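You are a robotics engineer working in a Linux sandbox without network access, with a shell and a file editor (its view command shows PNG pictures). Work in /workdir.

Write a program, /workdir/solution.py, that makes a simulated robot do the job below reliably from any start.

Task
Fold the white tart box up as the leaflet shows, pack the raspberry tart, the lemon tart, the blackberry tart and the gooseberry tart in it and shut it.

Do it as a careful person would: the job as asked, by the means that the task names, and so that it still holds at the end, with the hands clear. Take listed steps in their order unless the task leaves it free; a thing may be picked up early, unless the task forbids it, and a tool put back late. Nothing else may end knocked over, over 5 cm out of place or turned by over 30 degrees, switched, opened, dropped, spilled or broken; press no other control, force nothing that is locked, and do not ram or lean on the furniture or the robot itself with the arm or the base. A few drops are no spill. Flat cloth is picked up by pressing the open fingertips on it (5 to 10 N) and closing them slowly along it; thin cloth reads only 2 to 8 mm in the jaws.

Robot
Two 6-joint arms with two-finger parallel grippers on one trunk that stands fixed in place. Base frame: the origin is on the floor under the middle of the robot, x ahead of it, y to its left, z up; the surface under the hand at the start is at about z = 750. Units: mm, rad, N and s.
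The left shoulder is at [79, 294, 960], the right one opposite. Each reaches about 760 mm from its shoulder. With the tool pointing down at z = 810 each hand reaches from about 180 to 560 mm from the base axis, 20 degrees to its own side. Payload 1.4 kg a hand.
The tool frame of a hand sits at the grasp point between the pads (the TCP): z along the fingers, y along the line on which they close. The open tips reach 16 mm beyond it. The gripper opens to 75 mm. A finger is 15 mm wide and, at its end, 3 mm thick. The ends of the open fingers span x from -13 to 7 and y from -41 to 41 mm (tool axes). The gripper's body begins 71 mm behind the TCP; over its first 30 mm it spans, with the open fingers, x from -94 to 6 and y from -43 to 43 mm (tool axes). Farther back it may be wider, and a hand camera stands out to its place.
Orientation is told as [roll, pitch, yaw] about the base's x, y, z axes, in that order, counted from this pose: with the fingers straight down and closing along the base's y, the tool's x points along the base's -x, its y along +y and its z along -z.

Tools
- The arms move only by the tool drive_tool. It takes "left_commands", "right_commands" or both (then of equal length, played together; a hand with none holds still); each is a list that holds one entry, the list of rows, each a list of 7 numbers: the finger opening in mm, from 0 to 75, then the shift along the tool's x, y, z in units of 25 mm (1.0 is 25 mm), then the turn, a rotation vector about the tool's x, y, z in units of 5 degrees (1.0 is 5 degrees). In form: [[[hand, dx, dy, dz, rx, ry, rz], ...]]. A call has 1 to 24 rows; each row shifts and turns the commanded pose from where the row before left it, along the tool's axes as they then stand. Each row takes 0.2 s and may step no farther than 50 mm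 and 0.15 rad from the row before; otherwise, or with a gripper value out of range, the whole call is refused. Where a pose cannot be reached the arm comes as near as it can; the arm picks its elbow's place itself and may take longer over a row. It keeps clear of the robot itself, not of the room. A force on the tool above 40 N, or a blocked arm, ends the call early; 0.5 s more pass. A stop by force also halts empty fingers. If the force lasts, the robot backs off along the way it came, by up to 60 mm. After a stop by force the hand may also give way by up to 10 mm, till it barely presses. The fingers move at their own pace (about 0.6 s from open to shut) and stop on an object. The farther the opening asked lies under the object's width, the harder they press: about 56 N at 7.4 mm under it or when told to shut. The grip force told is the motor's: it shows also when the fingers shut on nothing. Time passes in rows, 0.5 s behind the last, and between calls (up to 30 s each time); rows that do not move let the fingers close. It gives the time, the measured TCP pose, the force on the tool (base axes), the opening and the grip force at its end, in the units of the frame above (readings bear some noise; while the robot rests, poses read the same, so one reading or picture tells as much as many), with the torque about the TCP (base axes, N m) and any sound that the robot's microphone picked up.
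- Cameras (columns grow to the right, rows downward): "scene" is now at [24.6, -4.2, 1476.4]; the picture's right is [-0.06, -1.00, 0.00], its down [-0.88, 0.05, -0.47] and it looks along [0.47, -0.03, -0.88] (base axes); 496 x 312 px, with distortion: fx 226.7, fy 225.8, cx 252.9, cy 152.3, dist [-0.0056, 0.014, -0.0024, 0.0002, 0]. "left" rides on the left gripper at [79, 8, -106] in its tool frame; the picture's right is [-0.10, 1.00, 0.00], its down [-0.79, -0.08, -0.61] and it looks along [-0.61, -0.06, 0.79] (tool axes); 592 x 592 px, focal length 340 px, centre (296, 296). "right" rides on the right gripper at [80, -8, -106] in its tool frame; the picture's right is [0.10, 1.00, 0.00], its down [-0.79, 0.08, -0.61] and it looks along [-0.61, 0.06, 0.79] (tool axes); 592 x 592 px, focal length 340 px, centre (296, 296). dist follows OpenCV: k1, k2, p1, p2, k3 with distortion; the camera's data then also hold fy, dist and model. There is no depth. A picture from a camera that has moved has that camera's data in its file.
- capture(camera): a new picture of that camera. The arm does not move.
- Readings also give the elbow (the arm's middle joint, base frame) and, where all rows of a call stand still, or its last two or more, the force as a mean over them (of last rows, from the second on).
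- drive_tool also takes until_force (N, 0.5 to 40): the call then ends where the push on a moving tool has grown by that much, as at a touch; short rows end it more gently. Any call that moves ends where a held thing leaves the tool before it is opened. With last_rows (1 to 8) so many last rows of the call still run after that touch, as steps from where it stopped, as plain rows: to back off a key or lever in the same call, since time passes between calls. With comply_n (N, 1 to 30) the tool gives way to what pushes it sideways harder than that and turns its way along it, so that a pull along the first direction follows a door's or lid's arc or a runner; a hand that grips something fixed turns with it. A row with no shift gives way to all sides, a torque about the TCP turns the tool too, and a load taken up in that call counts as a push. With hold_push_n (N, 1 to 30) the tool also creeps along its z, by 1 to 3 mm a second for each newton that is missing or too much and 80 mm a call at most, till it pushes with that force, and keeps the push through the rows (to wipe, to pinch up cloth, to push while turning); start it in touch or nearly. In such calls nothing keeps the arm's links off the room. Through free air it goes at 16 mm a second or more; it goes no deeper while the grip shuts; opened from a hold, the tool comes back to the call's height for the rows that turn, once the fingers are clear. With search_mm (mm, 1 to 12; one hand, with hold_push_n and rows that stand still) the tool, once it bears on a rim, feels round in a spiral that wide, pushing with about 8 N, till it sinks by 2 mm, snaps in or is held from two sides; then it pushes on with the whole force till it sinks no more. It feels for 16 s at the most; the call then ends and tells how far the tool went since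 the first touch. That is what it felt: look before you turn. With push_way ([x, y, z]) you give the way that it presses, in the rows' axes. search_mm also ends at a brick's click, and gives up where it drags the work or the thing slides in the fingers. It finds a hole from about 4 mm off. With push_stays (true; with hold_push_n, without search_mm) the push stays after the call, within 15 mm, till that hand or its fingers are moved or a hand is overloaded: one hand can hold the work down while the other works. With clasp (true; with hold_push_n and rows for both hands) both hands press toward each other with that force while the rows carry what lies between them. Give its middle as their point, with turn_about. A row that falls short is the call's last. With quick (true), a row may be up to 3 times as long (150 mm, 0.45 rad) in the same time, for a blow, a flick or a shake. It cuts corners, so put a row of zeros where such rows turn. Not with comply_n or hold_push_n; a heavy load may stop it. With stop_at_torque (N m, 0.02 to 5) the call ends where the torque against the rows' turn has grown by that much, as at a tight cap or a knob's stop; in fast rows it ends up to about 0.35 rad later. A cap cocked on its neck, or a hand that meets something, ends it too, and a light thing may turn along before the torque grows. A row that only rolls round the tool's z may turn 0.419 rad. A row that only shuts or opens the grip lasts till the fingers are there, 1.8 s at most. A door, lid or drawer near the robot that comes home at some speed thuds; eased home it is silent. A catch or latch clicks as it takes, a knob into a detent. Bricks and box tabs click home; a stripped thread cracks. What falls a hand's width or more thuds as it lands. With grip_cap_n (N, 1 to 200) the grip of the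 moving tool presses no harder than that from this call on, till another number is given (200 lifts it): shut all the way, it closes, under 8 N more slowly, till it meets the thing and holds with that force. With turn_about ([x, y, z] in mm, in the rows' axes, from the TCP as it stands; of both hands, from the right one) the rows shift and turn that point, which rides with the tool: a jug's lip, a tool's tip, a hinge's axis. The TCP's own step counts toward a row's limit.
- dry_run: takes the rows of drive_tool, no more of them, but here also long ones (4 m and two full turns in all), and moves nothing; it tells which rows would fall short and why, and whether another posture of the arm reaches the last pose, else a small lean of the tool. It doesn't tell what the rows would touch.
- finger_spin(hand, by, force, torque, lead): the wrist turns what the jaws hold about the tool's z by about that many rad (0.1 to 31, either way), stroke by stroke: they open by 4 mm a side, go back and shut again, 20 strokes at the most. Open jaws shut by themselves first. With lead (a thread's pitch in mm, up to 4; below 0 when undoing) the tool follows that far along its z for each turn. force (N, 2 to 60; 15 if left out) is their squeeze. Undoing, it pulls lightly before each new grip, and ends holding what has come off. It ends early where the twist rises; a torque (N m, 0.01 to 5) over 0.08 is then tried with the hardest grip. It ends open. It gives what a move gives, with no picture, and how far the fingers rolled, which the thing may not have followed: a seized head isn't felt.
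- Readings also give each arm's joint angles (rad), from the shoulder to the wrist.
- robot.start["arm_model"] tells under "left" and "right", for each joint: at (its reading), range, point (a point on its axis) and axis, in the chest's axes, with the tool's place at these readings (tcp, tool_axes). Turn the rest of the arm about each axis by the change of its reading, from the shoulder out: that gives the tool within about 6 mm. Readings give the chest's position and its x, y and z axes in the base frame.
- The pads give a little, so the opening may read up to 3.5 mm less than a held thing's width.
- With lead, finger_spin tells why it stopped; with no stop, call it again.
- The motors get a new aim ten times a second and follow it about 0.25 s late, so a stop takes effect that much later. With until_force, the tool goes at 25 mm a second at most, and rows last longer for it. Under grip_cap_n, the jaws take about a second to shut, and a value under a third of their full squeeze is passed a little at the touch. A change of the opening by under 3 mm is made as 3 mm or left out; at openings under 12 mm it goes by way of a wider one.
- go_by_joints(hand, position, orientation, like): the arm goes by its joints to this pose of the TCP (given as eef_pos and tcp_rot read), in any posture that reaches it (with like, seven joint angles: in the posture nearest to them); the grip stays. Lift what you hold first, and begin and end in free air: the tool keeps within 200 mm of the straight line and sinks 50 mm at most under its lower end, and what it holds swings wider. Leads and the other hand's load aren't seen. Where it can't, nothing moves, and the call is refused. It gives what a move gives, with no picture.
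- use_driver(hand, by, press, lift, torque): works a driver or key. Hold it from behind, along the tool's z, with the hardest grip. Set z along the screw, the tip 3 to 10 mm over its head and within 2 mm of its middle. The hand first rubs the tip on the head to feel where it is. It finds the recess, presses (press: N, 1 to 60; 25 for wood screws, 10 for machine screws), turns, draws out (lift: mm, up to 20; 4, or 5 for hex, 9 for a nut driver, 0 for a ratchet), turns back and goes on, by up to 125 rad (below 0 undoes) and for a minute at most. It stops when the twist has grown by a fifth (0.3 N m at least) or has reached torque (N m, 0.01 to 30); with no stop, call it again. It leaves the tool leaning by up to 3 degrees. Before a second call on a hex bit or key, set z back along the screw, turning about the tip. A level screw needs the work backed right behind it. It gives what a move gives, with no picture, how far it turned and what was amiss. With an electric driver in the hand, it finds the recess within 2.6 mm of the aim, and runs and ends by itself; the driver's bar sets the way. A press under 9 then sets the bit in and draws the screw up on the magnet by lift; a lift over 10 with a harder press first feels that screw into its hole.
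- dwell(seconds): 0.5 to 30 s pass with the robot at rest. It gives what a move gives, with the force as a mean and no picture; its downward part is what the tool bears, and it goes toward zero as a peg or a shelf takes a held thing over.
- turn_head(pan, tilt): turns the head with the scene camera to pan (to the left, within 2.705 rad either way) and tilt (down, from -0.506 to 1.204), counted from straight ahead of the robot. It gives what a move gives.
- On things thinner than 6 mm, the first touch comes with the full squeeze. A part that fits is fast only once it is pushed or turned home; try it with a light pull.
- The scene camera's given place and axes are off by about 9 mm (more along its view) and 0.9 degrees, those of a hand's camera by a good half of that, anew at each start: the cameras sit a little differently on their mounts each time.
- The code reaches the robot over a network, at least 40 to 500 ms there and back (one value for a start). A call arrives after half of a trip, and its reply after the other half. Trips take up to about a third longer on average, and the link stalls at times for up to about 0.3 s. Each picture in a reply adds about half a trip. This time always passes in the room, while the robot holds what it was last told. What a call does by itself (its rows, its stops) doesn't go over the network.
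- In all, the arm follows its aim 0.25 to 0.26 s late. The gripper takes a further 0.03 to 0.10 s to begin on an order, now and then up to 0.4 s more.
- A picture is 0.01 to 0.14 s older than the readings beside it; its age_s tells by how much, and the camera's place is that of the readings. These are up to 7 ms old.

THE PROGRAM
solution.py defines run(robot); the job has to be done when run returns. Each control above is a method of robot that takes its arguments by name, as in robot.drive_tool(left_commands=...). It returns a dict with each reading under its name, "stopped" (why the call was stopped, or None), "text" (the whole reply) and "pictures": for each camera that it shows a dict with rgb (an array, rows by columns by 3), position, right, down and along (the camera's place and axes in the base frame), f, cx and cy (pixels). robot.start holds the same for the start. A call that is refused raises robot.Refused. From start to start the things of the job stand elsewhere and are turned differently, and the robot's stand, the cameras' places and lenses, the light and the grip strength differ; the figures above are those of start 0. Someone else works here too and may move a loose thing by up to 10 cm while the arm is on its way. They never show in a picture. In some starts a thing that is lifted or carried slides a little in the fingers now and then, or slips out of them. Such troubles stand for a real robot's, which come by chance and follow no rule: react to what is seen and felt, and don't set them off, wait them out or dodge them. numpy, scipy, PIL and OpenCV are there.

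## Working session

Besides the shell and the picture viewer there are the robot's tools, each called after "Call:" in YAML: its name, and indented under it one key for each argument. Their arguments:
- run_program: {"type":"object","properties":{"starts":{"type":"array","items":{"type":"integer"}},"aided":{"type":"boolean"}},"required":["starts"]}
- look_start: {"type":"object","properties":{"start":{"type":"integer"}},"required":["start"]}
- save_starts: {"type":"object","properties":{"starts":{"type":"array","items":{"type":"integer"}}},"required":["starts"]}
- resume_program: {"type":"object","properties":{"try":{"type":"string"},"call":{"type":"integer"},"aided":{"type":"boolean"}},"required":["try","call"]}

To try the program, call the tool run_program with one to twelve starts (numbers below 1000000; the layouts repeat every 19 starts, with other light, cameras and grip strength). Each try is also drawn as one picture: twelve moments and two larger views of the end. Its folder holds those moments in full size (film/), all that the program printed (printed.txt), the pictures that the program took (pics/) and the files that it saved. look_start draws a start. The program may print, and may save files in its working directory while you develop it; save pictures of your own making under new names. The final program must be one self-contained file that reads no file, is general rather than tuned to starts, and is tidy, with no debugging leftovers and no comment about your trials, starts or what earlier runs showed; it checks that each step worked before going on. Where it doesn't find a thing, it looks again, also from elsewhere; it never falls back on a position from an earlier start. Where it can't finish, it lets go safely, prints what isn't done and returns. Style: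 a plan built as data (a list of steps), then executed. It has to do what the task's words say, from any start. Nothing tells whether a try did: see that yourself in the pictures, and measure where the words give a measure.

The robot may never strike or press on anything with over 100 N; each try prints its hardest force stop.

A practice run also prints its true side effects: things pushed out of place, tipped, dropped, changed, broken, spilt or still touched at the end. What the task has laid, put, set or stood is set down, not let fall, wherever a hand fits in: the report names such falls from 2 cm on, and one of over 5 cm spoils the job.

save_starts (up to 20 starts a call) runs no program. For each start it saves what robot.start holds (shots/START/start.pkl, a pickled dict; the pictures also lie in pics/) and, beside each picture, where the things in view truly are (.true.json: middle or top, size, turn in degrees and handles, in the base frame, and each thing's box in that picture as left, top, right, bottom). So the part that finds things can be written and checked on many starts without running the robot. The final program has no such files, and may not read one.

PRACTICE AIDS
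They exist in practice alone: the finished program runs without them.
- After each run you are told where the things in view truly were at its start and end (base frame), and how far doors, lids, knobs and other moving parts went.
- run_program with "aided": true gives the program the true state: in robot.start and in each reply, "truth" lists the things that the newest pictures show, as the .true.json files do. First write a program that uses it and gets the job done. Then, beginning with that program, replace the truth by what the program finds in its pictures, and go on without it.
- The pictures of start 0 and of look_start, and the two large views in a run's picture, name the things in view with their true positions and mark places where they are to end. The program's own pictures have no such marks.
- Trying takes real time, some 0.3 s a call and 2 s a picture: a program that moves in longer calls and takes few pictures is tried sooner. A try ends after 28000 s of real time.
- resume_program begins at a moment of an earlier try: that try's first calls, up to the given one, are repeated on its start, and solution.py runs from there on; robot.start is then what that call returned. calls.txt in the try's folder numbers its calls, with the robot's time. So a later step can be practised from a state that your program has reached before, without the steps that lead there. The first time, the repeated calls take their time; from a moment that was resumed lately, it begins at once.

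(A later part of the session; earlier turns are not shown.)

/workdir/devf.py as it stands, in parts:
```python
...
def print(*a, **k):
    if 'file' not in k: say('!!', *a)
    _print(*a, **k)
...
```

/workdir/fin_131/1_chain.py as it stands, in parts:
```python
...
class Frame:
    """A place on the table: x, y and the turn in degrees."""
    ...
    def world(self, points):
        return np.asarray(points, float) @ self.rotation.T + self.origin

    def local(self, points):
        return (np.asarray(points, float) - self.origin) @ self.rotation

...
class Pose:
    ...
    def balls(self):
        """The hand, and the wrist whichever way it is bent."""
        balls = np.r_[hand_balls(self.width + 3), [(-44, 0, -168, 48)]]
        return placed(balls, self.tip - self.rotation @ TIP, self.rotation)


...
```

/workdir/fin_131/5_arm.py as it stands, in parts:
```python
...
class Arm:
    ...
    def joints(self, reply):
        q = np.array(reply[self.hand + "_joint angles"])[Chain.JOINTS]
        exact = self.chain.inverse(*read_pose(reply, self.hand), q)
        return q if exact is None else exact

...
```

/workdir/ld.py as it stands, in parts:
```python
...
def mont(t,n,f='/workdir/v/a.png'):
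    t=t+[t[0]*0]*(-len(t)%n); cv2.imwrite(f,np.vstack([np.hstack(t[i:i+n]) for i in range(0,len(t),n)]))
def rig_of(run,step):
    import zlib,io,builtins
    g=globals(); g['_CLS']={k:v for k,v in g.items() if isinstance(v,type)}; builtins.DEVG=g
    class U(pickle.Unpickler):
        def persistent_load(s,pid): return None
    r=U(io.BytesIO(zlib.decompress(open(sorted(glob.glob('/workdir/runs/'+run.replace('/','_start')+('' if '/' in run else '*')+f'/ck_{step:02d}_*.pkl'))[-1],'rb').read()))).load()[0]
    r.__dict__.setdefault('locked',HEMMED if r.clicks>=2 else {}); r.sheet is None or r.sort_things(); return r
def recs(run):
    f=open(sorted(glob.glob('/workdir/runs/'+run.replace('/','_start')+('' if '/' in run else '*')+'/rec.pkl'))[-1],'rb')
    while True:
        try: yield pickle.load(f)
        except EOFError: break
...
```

```bash
cd /workdir; sed -n 1,112p fin/4_room.py; python3 - <<'E'
exec(open('ld.py').read())
last=None;seen=[]
for o in recs('131/113'):
    if 'r' in o and o['control']=='capture':
        t=[t for t in o['r'].get('truth',[]) if 'leaflet' in t['name']]
        if t: seen.append((o['n'],int(t[0]['centre'][0]))); T=t[0]
print(seen); print(T)
E
```

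```text
# ---------------------------------------------------------------- the table and the things on it

TART_RADIUS, RIM, SHEET = 26.5, 21.5, 85.0  # A tart's radius and top, and half of the baking sheet's side.


def plan_grid(centre, reach, step, height):
    """A square of level points; the first index goes along x."""
    span = spread_of(reach, step)
    x, y = np.meshgrid(centre[0] + span, centre[1] + span, indexing="ij")
    return np.dstack([x, y, np.full(x.shape, float(height))])


def opened(mask, size):
    return binary_opening(mask, np.ones((size, size), bool))


def large(mask, cells):
    """Those patches of a mask that have at least so many cells."""
    patches = label(mask)[0]
    return mask & (np.bincount(patches.ravel())[patches] >= cells)


def best_run(votes, inside):
    """The ends of that stretch round an index whose votes sum highest."""
    total = np.r_[0, np.cumsum(votes)]
    return total[:inside].argmin(), inside + total[inside:].argmax()


def peak(scores):
    return np.unravel_index(scores.argmax(), scores.shape)


def lay_out(view, points):
    """A picture's logarithm at level points, and its edges as complex numbers that turn twice as fast as they do."""
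    columns, rows = np.moveaxis(view.project(points).astype(np.float32), -1, 0)
    image = cv2.GaussianBlur(np.log(cv2.remap(view.rgb, columns, rows, cv2.INTER_LINEAR) + np.float32(25)), (0, 0), 0.7)
    slopes = np.gradient(image, axis=0) + 1j * np.gradient(image, axis=1)
    return image, (slopes ** 2).sum(2) / ((np.abs(slopes) ** 2).sum(2) + 0.004) * view.shows(points)


def match(edges, pattern):
    """How well the edges round each point follow a pattern, up to 1."""
    pattern = pattern / abs(pattern).sum()
    return cv2.filter2D(edges.real, -1, pattern.real) + cv2.filter2D(edges.imag, -1, pattern.imag)


class Room:
    """A map of the table top and of what stands on it besides the box."""

    STEP = 5.0
    GROUND = plan_grid((400, -100), 750, STEP, TABLE)

    def __init__(self, view, box, shape):
        pixels, seen = view.project(self.GROUND), view.shows(self.GROUND, border=8)
        card = self.card = view.at(binary_dilation(view.silhouette(box, shape), np.ones((7, 7), bool)), pixels)
        green, blue = np.moveaxis(view.at(view.tint, pixels) - view.wood, -1, 0)
        contrast = view.white - view.wood
        plain = (np.abs(green - blue * contrast[0] / contrast[1]) < 0.1) & (blue > -0.45) & ~view.at(view.dark, pixels)
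        glaring = view.at(view.rgb[..., 0], pixels) > 248
        pale = cv2.medianBlur(blue, 5) / max(contrast[1], 0.15)
        wood = opened(seen & plain & (pale < 0.42), 4)
        sheen = opened(seen & (plain & (pale < 0.68) | glaring & (pale > 0) & (pale < 0.8)), 4)
        votes = np.select([~seen | card, wood, plain], [0.05, 1.0, -0.25], -1.0)
        row, column = self.cells(box.origin)
        right, left = best_run(np.where(sheen & (votes < 0), 0.3, votes)[row - 20:row + 60].sum(0), column)
        front = best_run(votes[:, right:left].sum(1), row)[0]
        table = np.zeros(wood.shape, bool)
        table[front:, right:left] = True
        self.depth = (distance_transform_edt(table) - distance_transform_edt(~table)) * self.STEP
        self.things, pallid = (opened(seen & ~part & ~card & (self.depth > 15), 6) for part in (sheen, wood))
        self.bare, self.obstacles = table & ~pallid & (self.GROUND[..., 0] < 800), []

    def find_sheet(self, view, last):
        """The place of the square baking sheet near its last one, by the edges of its rim."""
        points, offsets = plan_grid(last.origin, 250, 2.0, TABLE + 8), plan_grid((0, 0), 124, 2.0, 0) @ [1, 1j, 0]
        edges = lay_out(view, points)[1] * (~self.card & (self.depth > 8))[self.cells(points)]
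        near, best, top = np.linalg.norm(points - last.origin, axis=-1) < 130, last, 0.33
        for yaw in range(0, 90, 2):
            turned = offsets * np.exp(-1j * np.radians(yaw))
            x, y = abs(turned.real), abs(turned.imag)
            rim = np.clip(1 - abs(np.maximum(x, y) - SHEET + 2) / 4, 0, 1) * np.sign(x - y)
            scores = match(edges, rim * np.exp(2j * np.radians(yaw))) * near
            if scores.max() > top:
                best, top = Frame(*points[peak(scores)][:2], yaw), scores.max()
        return best

    def sort_things(self, sheet, tarts):
        """Takes the baking sheet, the tarts and what lies about them as low, and all else as tall."""
        low = np.abs(sheet.local(self.GROUND)[..., :2]).max(-1) < SHEET + 3
        for tart in tarts:
            low |= np.linalg.norm(self.GROUND[..., :2] - tart[:2], axis=-1) < TART_RADIUS + 3
        low |= self.things & (distance_transform_edt(~low) * self.STEP < 60)
        self.bare &= ~low
        self.obstacles = [(distance_transform_edt(~part) * self.STEP, TABLE + height)
                          for part, height in ((low, 25), (large(self.things & ~low, 600), 280)) if part.any()]

    def cells(self, points):
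        cells = (points[..., :2] - self.GROUND[0, 0, :2]) / self.STEP + 0.5
        return tuple(np.moveaxis(np.clip(cells, 0, len(self.GROUND) - 1).astype(int), -1, 0))

    def is_wood(self, points):
        return self.bare[self.cells(points)]

    def gap(self, balls):
        """How far balls are from the things on the table."""
        gaps, cells = np.full(balls.shape[:-1], 200.0), self.cells(balls)
        for chart, top in self.obstacles:
            gaps = np.minimum(gaps, np.hypot(chart[cells], np.maximum(balls[..., 2] - top, 0)) - balls[..., 3])
        return gaps.min(-1)


# Each filling's green and blue against red, counted from the white card's, and its darkness; how far they may vary.
[(7, 613), (13, 613), (37, 613), (39, 613), (51, 613), (53, 613), (66, 613), (68, 613), (81, 613), (83, 613), (97, 613), (99, 613), (113, 613), (115, 613), (131, 613), (133, 613), (146, 613), (155, 613), (157, 613), (170, 613), (256, 641), (483, 651), (486, 651), (502, 651), (504, 651), (514, 651), (528, 651), (556, 651), (582, 651), (608, 651), (639, 651), (672, 651), (682, 651)]
{'name': 'tart box leaflet', 'centre': [651.0, -295.0, 883.0], 'size': [420.0, 193.0, 265.0], 'yaw': -97.0, 'tilt': 0, 'foot_top_z': [750.0, 1015.0]}
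```

```bash
cd /workdir; cat > t_lf.py <<'E'
exec(open('ld.py').read())
run='131/113'
T=[]
for step in (3,4,5,11,13):
    rig=rig_of(run,step); r=rig.room
    im=np.zeros(r.things.shape+(3,),np.uint8); im[r.bare]=(90,140,190); im[r.things]=(60,60,60); im[r.obstacles[-1][0]==0]=(0,0,200); im[r.card]=(255,255,255)
    im=cv2.resize(im,None,fx=3,fy=3,interpolation=cv2.INTER_NEAREST)
    def px(p): return tuple((((np.array(p)[:2]-r.GROUND[0,0,:2])/5+.5)*3)[::-1].astype(int).tolist())
    for c,y,col in (((613,-284),-87,(0,255,0)),((651,-295),-97,(255,255,0))):
        f=Frame(*c,y); P=[px(f.world([a*210,b*96,0])) for a,b in ((-1,-1),(1,-1),(1,1),(-1,1))]
        cv2.polylines(im,[np.array(P)],True,col,1)
    T.append(np.ascontiguousarray(im[250:700,200:700][::-1,::-1]))
mont(T,3)
rig=rig_of(run,3); lf=Frame(613,-284,-87); prev=None
for o in recs(run):
    if 'r' in o and 168<=o['n']<=483:
        if o['n']==257: lf=Frame(641,-291,-95)
        a=rig.arms['right']; b=a.balls(a.joints(o['r']),o['r']['right_width']); l=lf.local(b[:,:3])
        half=96*(1-np.clip(l[:,2],0,265)/265); g=(np.hypot(np.maximum(np.abs(l[:,0])-210,0),np.maximum(np.abs(l[:,1])-half,0))-b[:,3]).min()
        if g<25: print(o['n'],o['control'],round(g),np.round(o['r']['right_eef_pos']))
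E
python3 t_lf.py; sed -n '/^== 3 /,/^== 4/p' runs/131_start113/log.txt | grep -v "^= \|dwell" | ./F | cut -c1-110 | awk 'NR%2==0 || /best_place|!!/' | head -60
```

```text
234 drive_tool 0 [ 363. -152.  772.]
235 dwell -1 [ 363. -152.  771.]
* best_place [338,-233,-1]->[385,-250,-10] hint(385, -225, -10) worth[20] space22 
 #169 r g[85,-19,80] e[-3,-3,-2] w55.9 G0 F[-2,1,2] B[336,-228,-1]
 #172 r g[87,0,28] e[0,0,0] w2.0 G59 F[-4,0,0] B[335,-226,-1]
 #174 r g[87,0,28] e[-1,-1,-2] w2.0 G59 F[-5,0,1] B[384,-246,-10]
 #176 r g[-49,85,135] e[-2,-1,-2] w75.0 G0 F[4,2,0] B[382,-245,-10]
 #178 r g[-104,0,33] e[-3,-3,0] w75.0 G0 F[3,2,-1] B[382,-245,-10]
 #182 r g[-104,0,7] e[-2,-3,-1] w75.0 G0 F[-2,0,0] B[382,-245,-10]
 #184 r g[-104,0,2] e[-2,-3,1] w74.6 G0 F[-1,2,30] B[383,-245,-10]
 #186 r g[-100,0,2] e[-2,-1,2] w66.7 G8 F[-6,1,25] B[381,-245,-10]
 #189 r g[-102,0,21] e[-10,6,5] w74.4 G0 F[2,3,8] B[380,-242,-9]
 #191 r g[-137,54,134] e[-2,-2,-1] w75.0 G0 F[2,0,-1] B[380,-243,-9]
* best_place [387,-243,-8]->[387,-243,-8] hint(385, -225, -10) worth[20] space17 
* choose right comfort40 cost-8 near side al0 lean0 f-1 
 #195 r g[-104,0,9] e[-2,-1,-1] w75.0 G0 F[0,-1,2] B[380,-243,-9]
 #198 r g[-104,0,3] e[-1,-2,1] w74.6 G0 F[-4,2,29] B[380,-243,-9]
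 #200 r g[-96,0,3] e[-4,-2,1] w66.5 G9 F[-7,5,28] B[380,-243,-9]
 #203 r g[-101,0,21] e[-9,2,5] w74.3 G0 F[3,3,15] B[373,-240,-9]
 #205 r g[-137,54,134] e[0,-1,-2] w74.9 G0 F[0,-1,-3] B[373,-240,-9]
* best_place [379,-240,-7]->[379,-240,-7] hint(385, -225, -10) worth[20] space17 
* choose right comfort31 cost-17 near side al0 lean0 f-1 
 #209 r g[-107,0,4] e[-3,-2,1] w74.6 G0 F[-5,0,18] B[373,-240,-9]
!#211 stopped in row 1 (right hand): the force on the tool passed its limit at 40 N (the readings are from aft
!! stand the other side up: stopped in row 1 (right hand): the force on the tool passed its limit at 40 N (the
 #214 r g[-109,-2,78] e[-1,0,0] w60.1 G0 F[0,-1,-2] B[377,-242,-9]
 #217 r g[-137,54,134] e[-1,0,-1] w75.0 G0 F[2,2,0] B[377,-242,-9]
* best_place [383,-243,-8]->[383,-243,-8] hint(385, -225, -10) worth[20] space17 
* choose right comfort32 cost-14 near side al0 lean0 f-1 
 #221 r g[-107,0,4] e[-2,-2,1] w74.8 G0 F[-2,0,14] B[377,-242,-9]
 #224 r g[-89,0,41] e[4,-3,1] w2.0 G59 F[-3,1,5] B[378,-244,-10]
 #227 r g[-151,0,134] e[-2,-3,-2] w75.0 G0 F[-1,0,2] B[383,-246,-10]
* best_place [388,-252,-10]->[405,-190,-28] hint(360, -215, -20) worth[15] space12 
 #229 r g[-112,-8,68] e[-1,-2,0] w56.0 G0 F[1,1,1] B[383,-246,-10]
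 #232 r g[-86,20,30] e[1,1,0] w2.2 G56 F[-3,0,1] B[384,-244,-10]z754
* take_side_to right comfort18 cost2 near side al20 lean-30 f-1 
 #236 r g[-87,20,29] e[-3,-2,-1] w2.2 G56 F[2,1,2] B[398,-189,-27]
 #238 r g[-89,-8,77] e[2,3,-1] w40.1 G0 F[0,0,-3] B[401,-190,-28]
== 4 turn the four ears in #240 t692 B[401,-190,-28]
```

```bash
cd /workdir && wc -l fin/* && cat fin/6_rig.py
```

```text
   246 fin/1_chain.py
   137 fin/2_card.py
   348 fin/3_vision.py
   154 fin/4_room.py
   136 fin/5_arm.py
   331 fin/6_rig.py
   220 fin/7_holds.py
   951 fin/8_steps.py
    81 fin/9_plan.py
  2604 total
# ---------------------------------------------------------------- moving and looking

# One way to do something: the hand, what speaks against it, its poses in the box frame, and the details.
Option = namedtuple("Option", "hand cost poses detail", defaults=[None])
BULK = np.array([(79, 0, -112, 21), (-78, -28, -80, 17), (-78, 28, -80, 17), (-10, -28, -80, 17), (-10, 28, -80, 17),
                 (-44, 0, -112, 31), (-44, 0, -166, 42), (-3, -10, -54, 10), (-3, 10, -54, 10), (-84, -10, -60, 11),
                 (-84, 10, -60, 11), (1, -3, 12, 5), (1, 3, 12, 5)], float)
PARKED = {hand: Pose((230, y, 180), attitude(0), 75) for hand, y in zip(HANDS, (400, -400))}
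WAYS_OUT = (0, 40), (40, 0), (0, 90), (50, 50), (90, 0), (90, 60), (140, 0), (140, 80)
AT_EASE, SAFE_GAP, BODY_MARGIN = 20.0, 35.0, 34.0
OUT_OF_REACH = r" hand out of reach(?:.*short by ([\d.]+) mm and ([\d.]+) rad)?"


def fill(start, path, speed, spin):
    """The path with so many more poses that no row is longer than speed (mm) or spin (degrees)."""
    poses = []
    for pose in path:
        push = np.linalg.norm(pose.push - start.push)
        length = max((np.linalg.norm(pose.tip - start.tip) + push) / speed, push / 4,
                     np.degrees(np.linalg.norm(rotvec(start.rotation.T @ pose.rotation))) / spin)
        count = max(1, int(np.ceil(length - 1e-3)))
        poses += [start.toward(pose, (i + 1) / count) for i in range(count)]
        start = pose
    return poses


def joint_path(postures):
    def count(a, b):
        return int(np.abs((b - a) * [1, 1, 1, 0.55, 0.55, 0.5]).max() / 0.06) + 2

    return np.concatenate([np.linspace(a, b, count(a, b))[1:] for a, b in zip(postures, postures[1:])])


class Rig:
    """Moves the hands in the box frame, and keeps track of the box."""

    def __init__(self, robot):
        self.robot, self.reply = robot, robot.start
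        self.arms = {hand: Arm(robot.start, hand) for hand in HANDS}
        self.box, self.shape, self.other_shapes, self.room = Frame(400, -100, 0), Shape({}), [], None
        self.eye, self.last_views, self.tints, self.clicks = None, {}, {}, 0
        self.sheet, self.tarts, self.packed, self.locked, self.attempt = None, {}, {}, {}, 0

    def all_tarts(self):
        """Where the tarts were last seen, in the base frame; the packed ones go with the box."""
        return self.tarts | {name: self.box.world(middle) for name, middle in self.packed.items()}

    def for_arm(self, hand, pose):
        """A pose of the box frame as the arm's model has to take it."""
        return pose.seen_from(WORLD, self.box).but(shift=-self.arms[hand].offset)

    def in_box(self, hand, pose):
        return pose.but(shift=self.arms[hand].offset).seen_from(self.box, WORLD)

    def goal(self, hand):
        return self.in_box(hand, self.arms[hand].goal)

    def width(self, hand):
        return self.reply[hand + "_width"]

    def joints(self, hand):
        """The joints' angles, less what the hand's push has bent them by."""
        arm = self.arms[hand]
        q = arm.joints(self.reply)
        return q - arm.chain.effort(q, arm.goal.push) * Chain.HIDDEN_GIVE

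    def where(self, hand):
        """The pose that the hand has got to."""
        return self.in_box(hand, self.arms[hand].pose_at(self.joints(hand), self.width(hand)))

    def miss(self, hand):
        """From the finger tips' goal to where they are."""
        return self.where(hand).tip - self.goal(hand).tip

    def lag(self, hand):
        return np.linalg.norm(self.miss(hand))

    def call(self, control, **arguments):
        try:
            self.reply = {**self.reply, **getattr(self.robot, control)(**arguments)}
        except self.robot.Refused as refusal:
            raise Trouble(f"{control} was refused: {refusal}") from refusal
        self.clicks += sum(line.count("click") for line in self.reply["text"].split("\n") if line.startswith("heard"))

    def pause(self, seconds):
        self.call("dwell", seconds=seconds)

    def go(self, hand, *path, speed=35.0, spin=6.5, rest=0, cap=None):
        """Takes a hand through poses; it rests for so many rows at the end. cap limits the grip from now on."""
        arm = self.arms[hand]
        poses = fill(arm.goal, [self.for_arm(hand, pose) for pose in path], speed, spin)
        rows = arm.rows_for(poses + poses[-1:] * rest)
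        while rows:
            extra, arm.cap = ({}, arm.cap) if cap in (None, arm.cap) else ({"grip_cap_n": cap}, cap)
            before = self.reply
            self.call("drive_tool", **{hand + "_commands": [[row for row, _ in rows[:24]]]}, **extra)
            stop, short = self.reply["stopped"], re.search(hand + OUT_OF_REACH, self.reply["text"])
            done = int(re.search(r"row (\d+)", stop)[1]) if stop and "row" in stop else min(len(rows), 24)
            (arm.q, arm.lead, arm.sent, arm.goal), rows = rows[done - 1][1], rows[done:]
            if stop:
                self.restore(OTHER[hand], before)
            if stop or short:
                self.stay(hand)
                if stop and (arm.holding or "left the tool" not in stop):
                    raise Trouble(stop)
                if short and not (short[1] and float(short[1]) < 4 and float(short[2]) < 0.1):
                    raise Trouble(f"the {hand} arm is in the robot's own way")
                rows = arm.rows_for([state[-1] for _, state in rows] or poses[-1:] * bool(stop))
            if arm.holding and self.width(hand) < 0.8:
                raise Trouble(f"the {hand} hand has lost its hold")

    def stay(self, hand):
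        """Makes the place that a hand has got to its command."""
        position, turns, joints = (list(self.reply[hand + key]) for key in ("_eef_pos", "_tcp_rot", "_joint angles"))
        with suppress(Trouble):
            self.call("go_by_joints", hand=hand, position=position, orientation=turns, like=joints)
        self.arms[hand].take_over(self.reply, self.arms[hand].goal.width)

    def restore(self, hand, before):
        """A stop leaves the resting hand slack as well; if it was pressing, it presses again."""
        arm, goal = self.arms[hand], self.goal(hand)
        arm.take_over(before, goal.width)
        if goal.push.any():
            self.go(hand, goal)

    def settle(self, hand, axes=(1, 1, 0), within=1.5):
        """Shifts the command until the tips rest at their goal despite the joints' friction."""
        arm = self.arms[hand]
        for _ in range(2):
            miss = self.miss(hand) * axes
            if np.linalg.norm(miss) > within:
                arm.trim = np.clip(arm.trim - 0.7 * self.box.rotation @ miss, -12, 12)
                self.go(hand, self.goal(hand))

    def gap(self, balls):
        """How far balls of the base frame are from the things and from the card, in any shape that it may have."""
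        local = np.concatenate([self.box.local(balls[..., :3]), balls[..., 3:]], -1)
        gaps = np.min([shape.gap(local) for shape in (self.shape, *self.other_shapes)], 0)
        return np.minimum(gaps, self.room.gap(balls)) if self.room else gaps

    def clearance(self, hand, postures, width):
        """The share of a safe distance that the arm keeps on a way; that distance grows from what its ends have."""
        postures = np.r_[[self.arms[hand].q], postures]
        other, balls = self.arms[OTHER[hand]], self.arms[hand].balls(postures, width)
        own = np.minimum(gap_between(balls, other.balls(other.q, other.goal.width)), body_gap(balls[:, :-7]))
        gaps, growth = np.minimum(self.gap(balls), 3.2 * (own - 21)), 6 * np.arange(len(postures))
        safe = np.minimum(np.minimum(gaps[0] + growth, gaps[-1] + growth[::-1]), SAFE_GAP)
        return 1 - ((safe - gaps) / (np.maximum(safe, 0) + 10)).max()

    def detour(self, hand, way, width):
        """Bends a way that passes close to something, by trial, till it keeps clearer; gives it and its clearance."""
        arm, chance, widest = self.arms[hand], np.random.default_rng(0), self.clearance(hand, way, width)
        knots = np.r_[[arm.q], way][np.linspace(0, len(way), 5).round().astype(int)]
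        for _ in range(250):
            tried = knots + np.outer((0, *chance.random(3), 0), chance.normal(0, 0.15, 6))
            if widest < 0.7 and (arm.chain.room(tried) >= np.minimum(arm.chain.room(knots), 0.15)).all():
                if (share := self.clearance(hand, joint_path(tried), width)) > widest + 0.01:
                    knots, way, widest = tried, joint_path(tried), share
        return way, widest

    def travel(self, hand, pose, least=0.15):
        """Takes a hand through free air, by the shortest of several ways that keeps clear of everything."""
        arm = self.arms[hand]
        last = arm.solve(self.for_arm(hand, pose))
        if last is None:
            raise Trouble(f"the {hand} hand cannot reach far enough")
        if np.abs(last - arm.q).max() > 0.5:
            arm.offset, arm.trim = np.zeros(3), np.zeros(3)

        def exits(end, q):
            raised = [arm.solve(end.back(back).but(shift=EZ * up), q) for back, up in WAYS_OUT]
            return [[q]] + [[q, high] for high in raised if high is not None and arm.chain.room(high) > 0.03]

        ways = []
        for out, home in product(exits(arm.goal, arm.q), exits(self.for_arm(hand, pose), last)):
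            middles = (out[-1] + home[-1]) / 2 - np.outer((0.2, 0.45, 0.7), (0, 0.8, 0.3, -1.1, 0, 0))
            ways += [joint_path(out + middle + home[::-1])
                     for middle in [[]] + [[q] for q in middles if arm.chain.room(q) > 0.04]]
        best, widest, width = None, -np.inf, max(arm.goal.width, pose.width)
        for way in sorted(ways, key=len):
            share = self.clearance(hand, way, width)
            best, widest = (way, share) if share > widest + 0.02 else (best, widest)
            if widest > 0.85:
                break
        if widest < 0.6:
            best, widest = self.detour(hand, best, width)
        if widest < least:
            raise Trouble(f"there is no clear way for the {hand} hand")
        path = [self.in_box(hand, arm.pose_at(q, arm.goal.width if i < 2 else pose.width)) for i, q in enumerate(best)]
        self.go(hand, *path[:-1], pose, speed=42, spin=8)

    def is_parked(self, hand):
        return np.linalg.norm(self.arms[hand].goal.tip - PARKED[hand].tip) < 15

    def park(self, *hands):
        for hand in hands:
            if not self.is_parked(hand):
                self.travel(hand, PARKED[hand].seen_from(self.box, WORLD), -np.inf)

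    def comfort(self, places, options, margin=15):
        """For each place of the box and each option, the least room (mm, or half degrees) left to the arm."""
        count = max(len(option.poses) for option in options)
        paths = [(option.poses + option.poses[-1:] * count)[:count] for option in options]
        tips = np.array([[pose.tip for pose in path] for path in paths])
        rotations = np.array([[pose.rotation for pose in path] for path in paths])
        bulk = np.tile(BULK, tips.shape[:2] + (1, 1))
        bulk[..., -6:, 1] += np.multiply.outer([[pose.width for pose in path] for path in paths], [-0.5, 0.5] * 3)
        result = np.empty((len(places), len(options)))
        for hand, arm in self.arms.items():
            own = np.array([option.hand == hand for option in options])
            for i, place in enumerate(places if own.any() else []):
                rotation = place.rotation @ rotations[own]
                position = place.world(tips[own]) - rotation @ TIP
                q = arm.chain.postures(position, rotation) - arm.errors[:6]
                true, read = placed(bulk[own], position, rotation), placed(bulk[own], *arm.chain.forward(q)[:2])
                result[i, own] = np.min([2 * np.degrees(arm.chain.room(q)), self.room.gap(true) - margin,
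                                         body_gap(read) - BODY_MARGIN - 3 * self.attempt], (0, 2))
        return result

    def arm_balls(self, option, place=None):
        """The balls of an arm at each pose of an option."""
        arm, poses = self.arms[option.hand], [pose.seen_from(WORLD, place or self.box) for pose in option.poses]
        rotations = np.array([pose.rotation for pose in poses])
        q = arm.chain.postures(WORLD.world([pose.tip for pose in poses]) - rotations @ TIP, rotations)
        return arm.balls(q - arm.errors[:6], max(pose.width for pose in poses))

    def worth(self, places, options, margin=15):
        """How good the options are at each place. A new attempt weighs them a little differently."""
        whims = [min(self.attempt, 2) * np.sin(99 * self.attempt * (option.poses[0].rotation @ [1, 2, 3]).sum()) ** 2
                 for option in options]
        costs = np.array([option.cost for option in options]) + 2 * np.array(whims)
        return np.minimum(self.comfort(places, options, margin), AT_EASE) - costs

    def view(self, camera):
        """A new picture, with its camera where the calibration has it and the arms masked."""
        self.call("capture", camera=camera)
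        view = View(self.reply["pictures"][camera])
        if camera in HANDS:
            arm, q, width = self.arms[camera], self.joints(camera), self.width(camera)
            position, rotation = arm.true_pose(q)
            view.pose = arm.camera_on(position, rotation, arm.errors)
            view.hide(np.r_[arm.balls(q, width)[:22] + [0, 0, 0, 1.5], [np.r_[position, 0.8 * width * arm.holding]]])
            view.hidden[450:] = True
            self.last_views[camera] = copy(view)
        elif self.eye:
            view.pose, view.spread = self.eye, np.repeat([0.004, 1.5], 3)
        for hand in set(HANDS) - {camera}:
            view.hide(self.arms[hand].cover(self.joints(hand), self.width(hand)))
        view.grade(self.room.is_wood if self.room else before_robot, self.tints.get(camera))
        return view

    def sight(self, hand, reach=25, swing=6, unsure=None):
        """Finds the box, and the unsure creases' angles, in a hand's picture; corrects the hand by it."""
        view, arm = self.view(hand), self.arms[hand]
        fit = locate(view, self.box, self.shape, reach, swing, unsure or {})
        tip = WORLD.world(arm.pose_at(self.joints(hand), 0).tip)
        arm.offset = fit.pose[0] + fit.pose[1] @ view.pose[1].T @ (tip - view.pose[0]) - tip
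        self.box, self.shape = fit.box, fit.shape.but(self.locked)

    def glance(self, hand, reach=15, swing=4):
        """A sighting from nearby, where too little may show to trust its angles; gives the shape seen, if any."""
        known = self.shape
        with suppress(Trouble):
            self.sight(hand, reach, swing)
            seen, self.shape = self.shape, known
            return seen
        return None

    def expect_box(self, hand):
        """The glance before a hand goes in. Only after two failed attempts does it go in without seeing the box."""
        seen = self.glance(hand, 25, 6)
        if not seen and self.attempt < 2:
            raise Trouble("the box is not where it should be")
        return self.shape.but({hinge: seen[hinge] for hinge in HINGES if seen})

    def prospect(self, hand, pose, unsure=()):
        """The doubt about the box that a picture from this pose would leave, and a likeness of that picture."""
        view, arm, pose = copy(self.last_views[hand]), self.arms[hand], pose.seen_from(WORLD, self.box)
        view.pose = arm.camera_on(WORLD.world(pose.tip) - pose.rotation @ TIP, pose.rotation, arm.errors)
        view.back(self.room.is_wood)
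        view.dark = view.hidden
        doubts, length = Fit(view, self.box, self.shape, [30, 30, 8], dict.fromkeys(unsure, 10.0)).foresee()
        return doubts[2:].sum() + doubts[:2].sum() / 4 + 1500 / (length + 1), view

    def vantages(self, hand, unsure):
        """Poses from which this hand's camera can measure the unsure creases, each with the doubt that it leaves."""
        target = np.mean([self.shape.point(name, PANELS[name].hinge) for name in unsure] + [np.zeros(3)], 0)
        options, rated = [], []
        distances = (310, 400, 470) if self.other_shapes else (310, 400)
        for yaw, (lean, slant), far in product(range(0, 360, 30), ((-10, 40), (5, 22), (10, 35), (30, 20)), distances):
            rotation = attitude(yaw, lean)
            tip = target - rotation @ (far * np.array([-sin(slant), 0, cos(slant)]) + CAMERA)
            options.append(Option(hand, 0, [Pose(tip, rotation, 75)]))
        for option, comfort in zip(options, self.comfort([self.box], options)[0]):
            if comfort > 8 and self.gap(self.arm_balls(option))[0] > SAFE_GAP + 8:
                doubt, view = self.prospect(hand, option.poses[0], unsure)
                way = np.linalg.norm(option.poses[0].tip - self.goal(hand).tip)
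                rated.append(Option(hand, doubt + way / 400, option.poses, view))
        return [option._replace(cost=option.cost + ambiguity(option.detail, self.box, self.shape, unsure))
                for option in sorted(rated, key=lambda option: option.cost)[:12]]

    def inspect(self, unsure, reach=45, swing=12):
        """Measures the box's place and creases from a good viewpoint; tries another if that shows too little."""
        options = sorted((option for hand in HANDS for option in self.vantages(hand, unsure)),
                         key=lambda option: option.cost)
        for hand, _, (pose,), _ in options[:1] + options[3:4]:
            self.park(OTHER[hand])
            with suppress(Trouble):
                self.travel(hand, pose)
                return self.sight(hand, reach, swing, unsure)
        self.survey(unsure)

    def survey(self, unsure=None, reach=140, swing=35):
        """Finds the box and maps the table with the head's camera, with both hands out of the way."""
        self.park(*HANDS)
        view = self.view("scene")
        fit = locate(view, self.box, self.shape, reach, swing, unsure or {})
        self.box, self.room = fit.box, Room(view, fit.box, fit.shape)
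        self.shape = self.shape.but({name: fit.shape[name] for name in unsure or ()})
        if self.sheet is not None:
            self.sheet = self.room.find_sheet(view, self.sheet)
            self.sort_things()
        return view

    def sort_things(self):
        self.room.sort_things(self.sheet, [middle for name, middle in self.tarts.items() if name not in self.packed])


def before_robot(points):
    """A part of the room that is likely to be table."""
    return (np.abs(points[..., 0] - 440) < 120) & (np.abs(points[..., 1] + 180) < 280)
```

```bash
cd /workdir && cat fin/9_plan.py && cat b.py
```

```text
# ---------------------------------------------------------------- the plan

# wanted: the least angles that creases must keep for the step to count; moved: the creases that it may leave anywhere;
# look: how to see what a failed attempt has left, if the usual way does not serve.
Step = namedtuple("Step", "name action arguments wanted moved look", defaults=[(), {}, (), None])
EARS = ("far front ear", "far back ear", "near back ear", "near front ear")
PLAN = [
    Step("find the blank and the tarts", find_things),
    Step("learn the arms' errors", calibrate),
    Step("stand one side up", stand_sides, (1,), moved=SIDES),
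    Step("stand the other side up", stand_sides, (2,), moved=SIDES),
    Step("turn the four ears in", fold_ears, (EARS,), dict.fromkeys(EARS, 60)),
    Step("raise the front wall", tip_box, ("front wall", 78, 96, 35, (390, -275, 5)), {"front wall": 24}),
    Step("bend the wall top over", bend_wall_top, (), {"wall top": 42}, ("front wall",)),
    Step("lock the inner wall", hem, moved=("front wall", "wall top", "inner wall")),
    Step("raise the back wall", raise_back_wall, (), {"back wall": 18}),
    Step("start the near wing", bend_wing, ("near wing",), {"near wing": 48}),
    *(Step(f"bend the {name}", bend_wing, (name,), {name: 72}) for name in WINGS[::-1]),
    *(Step(f"press the {name} in", press_wing, (name,), {name: 94}) for name in WINGS),
    Step("fold the flap in", fold_flap, ("flap", FLAP_FOLD, SHUTTING_PLACE), {"flap": 55}),
    Step("set the box ready", make_ready),
    *(Step(f"pack the {name} tart", pack, (name,)) for name in FILLINGS),
    Step("see that all four are in", check_tarts),
    Step("shut the lid", shut_lid, look=see_lid),
]
SETBACKS = Trouble, ValueError  # A search that has nothing to choose from raises the latter.


def let_go(rig):
    """Opens the hands where they are and draws them back into free air."""
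    for hand, arm in rig.arms.items():
        arm.holding = False
        if not rig.is_parked(hand):
            with suppress(Trouble):
                pose = rig.where(hand)
                wide = pose.but(width=min(max(pose.width + 14, 60), 75))
                rig.go(hand, pose.but(width=pose.width + 14), wide, rest=3, cap=200)
                rig.go(hand, wide.back(45), wide.back(45).but(shift=25 * EZ), speed=10)


def recover(rig, step):
    """Lets go and looks how things stand; says whether that has become clear."""
    let_go(rig)
    names = [name for name in (*step.wanted, *step.moved) if name not in SIDES + EARS or rig.shape[name] < 77]
    unsure = {name: (-22 if name in EARS else 0, step.wanted.get(name, 74) + 28) for name in names}
    with suppress(*SETBACKS):
        if step.look:
            step.look(rig)
        elif rig.tints:
            rig.survey(unsure)
            rig.inspect(unsure, 20, 6)
        return True
    return False


def carry_out(rig, step):
    """Tries a step until it is seen to have worked; says whether it has."""
    for attempt in range(5):
        rig.attempt = attempt
        try:
            step.action(rig, *step.arguments)
        except SETBACKS as trouble:
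            print(f"{step.name}: {trouble}")
            if not (recover(rig, step) and step.wanted):
                continue
        if all(rig.shape[name] >= least - 2 * attempt for name, least in step.wanted.items()):
            return True
    return False


def run(robot):
    rig = Rig(robot)
    for i, step in enumerate(PLAN):
        if not carry_out(rig, step):
            let_go(rig)
            print("Not done:", "; ".join(rest.name for rest in PLAN[i:]))
            break
    else:
        print("The box is folded, packed and shut.")
    with suppress(Trouble):
        rig.park(*HANDS)
"""b.py [final] [upto=N] [RUN STEP]: builds solution.py from fin/ (+ dev hooks, + checkpoint)"""
import sys,glob,base64
A=sys.argv[1:]; s='\n\n'.join(open(f).read() for f in sorted(glob.glob('fin/[0-9]*.py')))
if 'final' not in A:
    s+='\n\n'+open('devf.py').read()
    for a in [a for a in A if '=' in a]: s+="\n"+a.upper()+"\n"; A.remove(a)
    if A:
        f=sorted(glob.glob('runs/'+A[0].replace('/','_start')+('' if '/' in A[0] else '*')+f'/ck_{int(A[1]):02d}_*.pkl'))[-1]; print(f)
        s+=f"\nRESUME={base64.b64encode(open(f,'rb').read())!r}\n"
open('solution.py','w').write(s); compile(s,'s','exec')
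```

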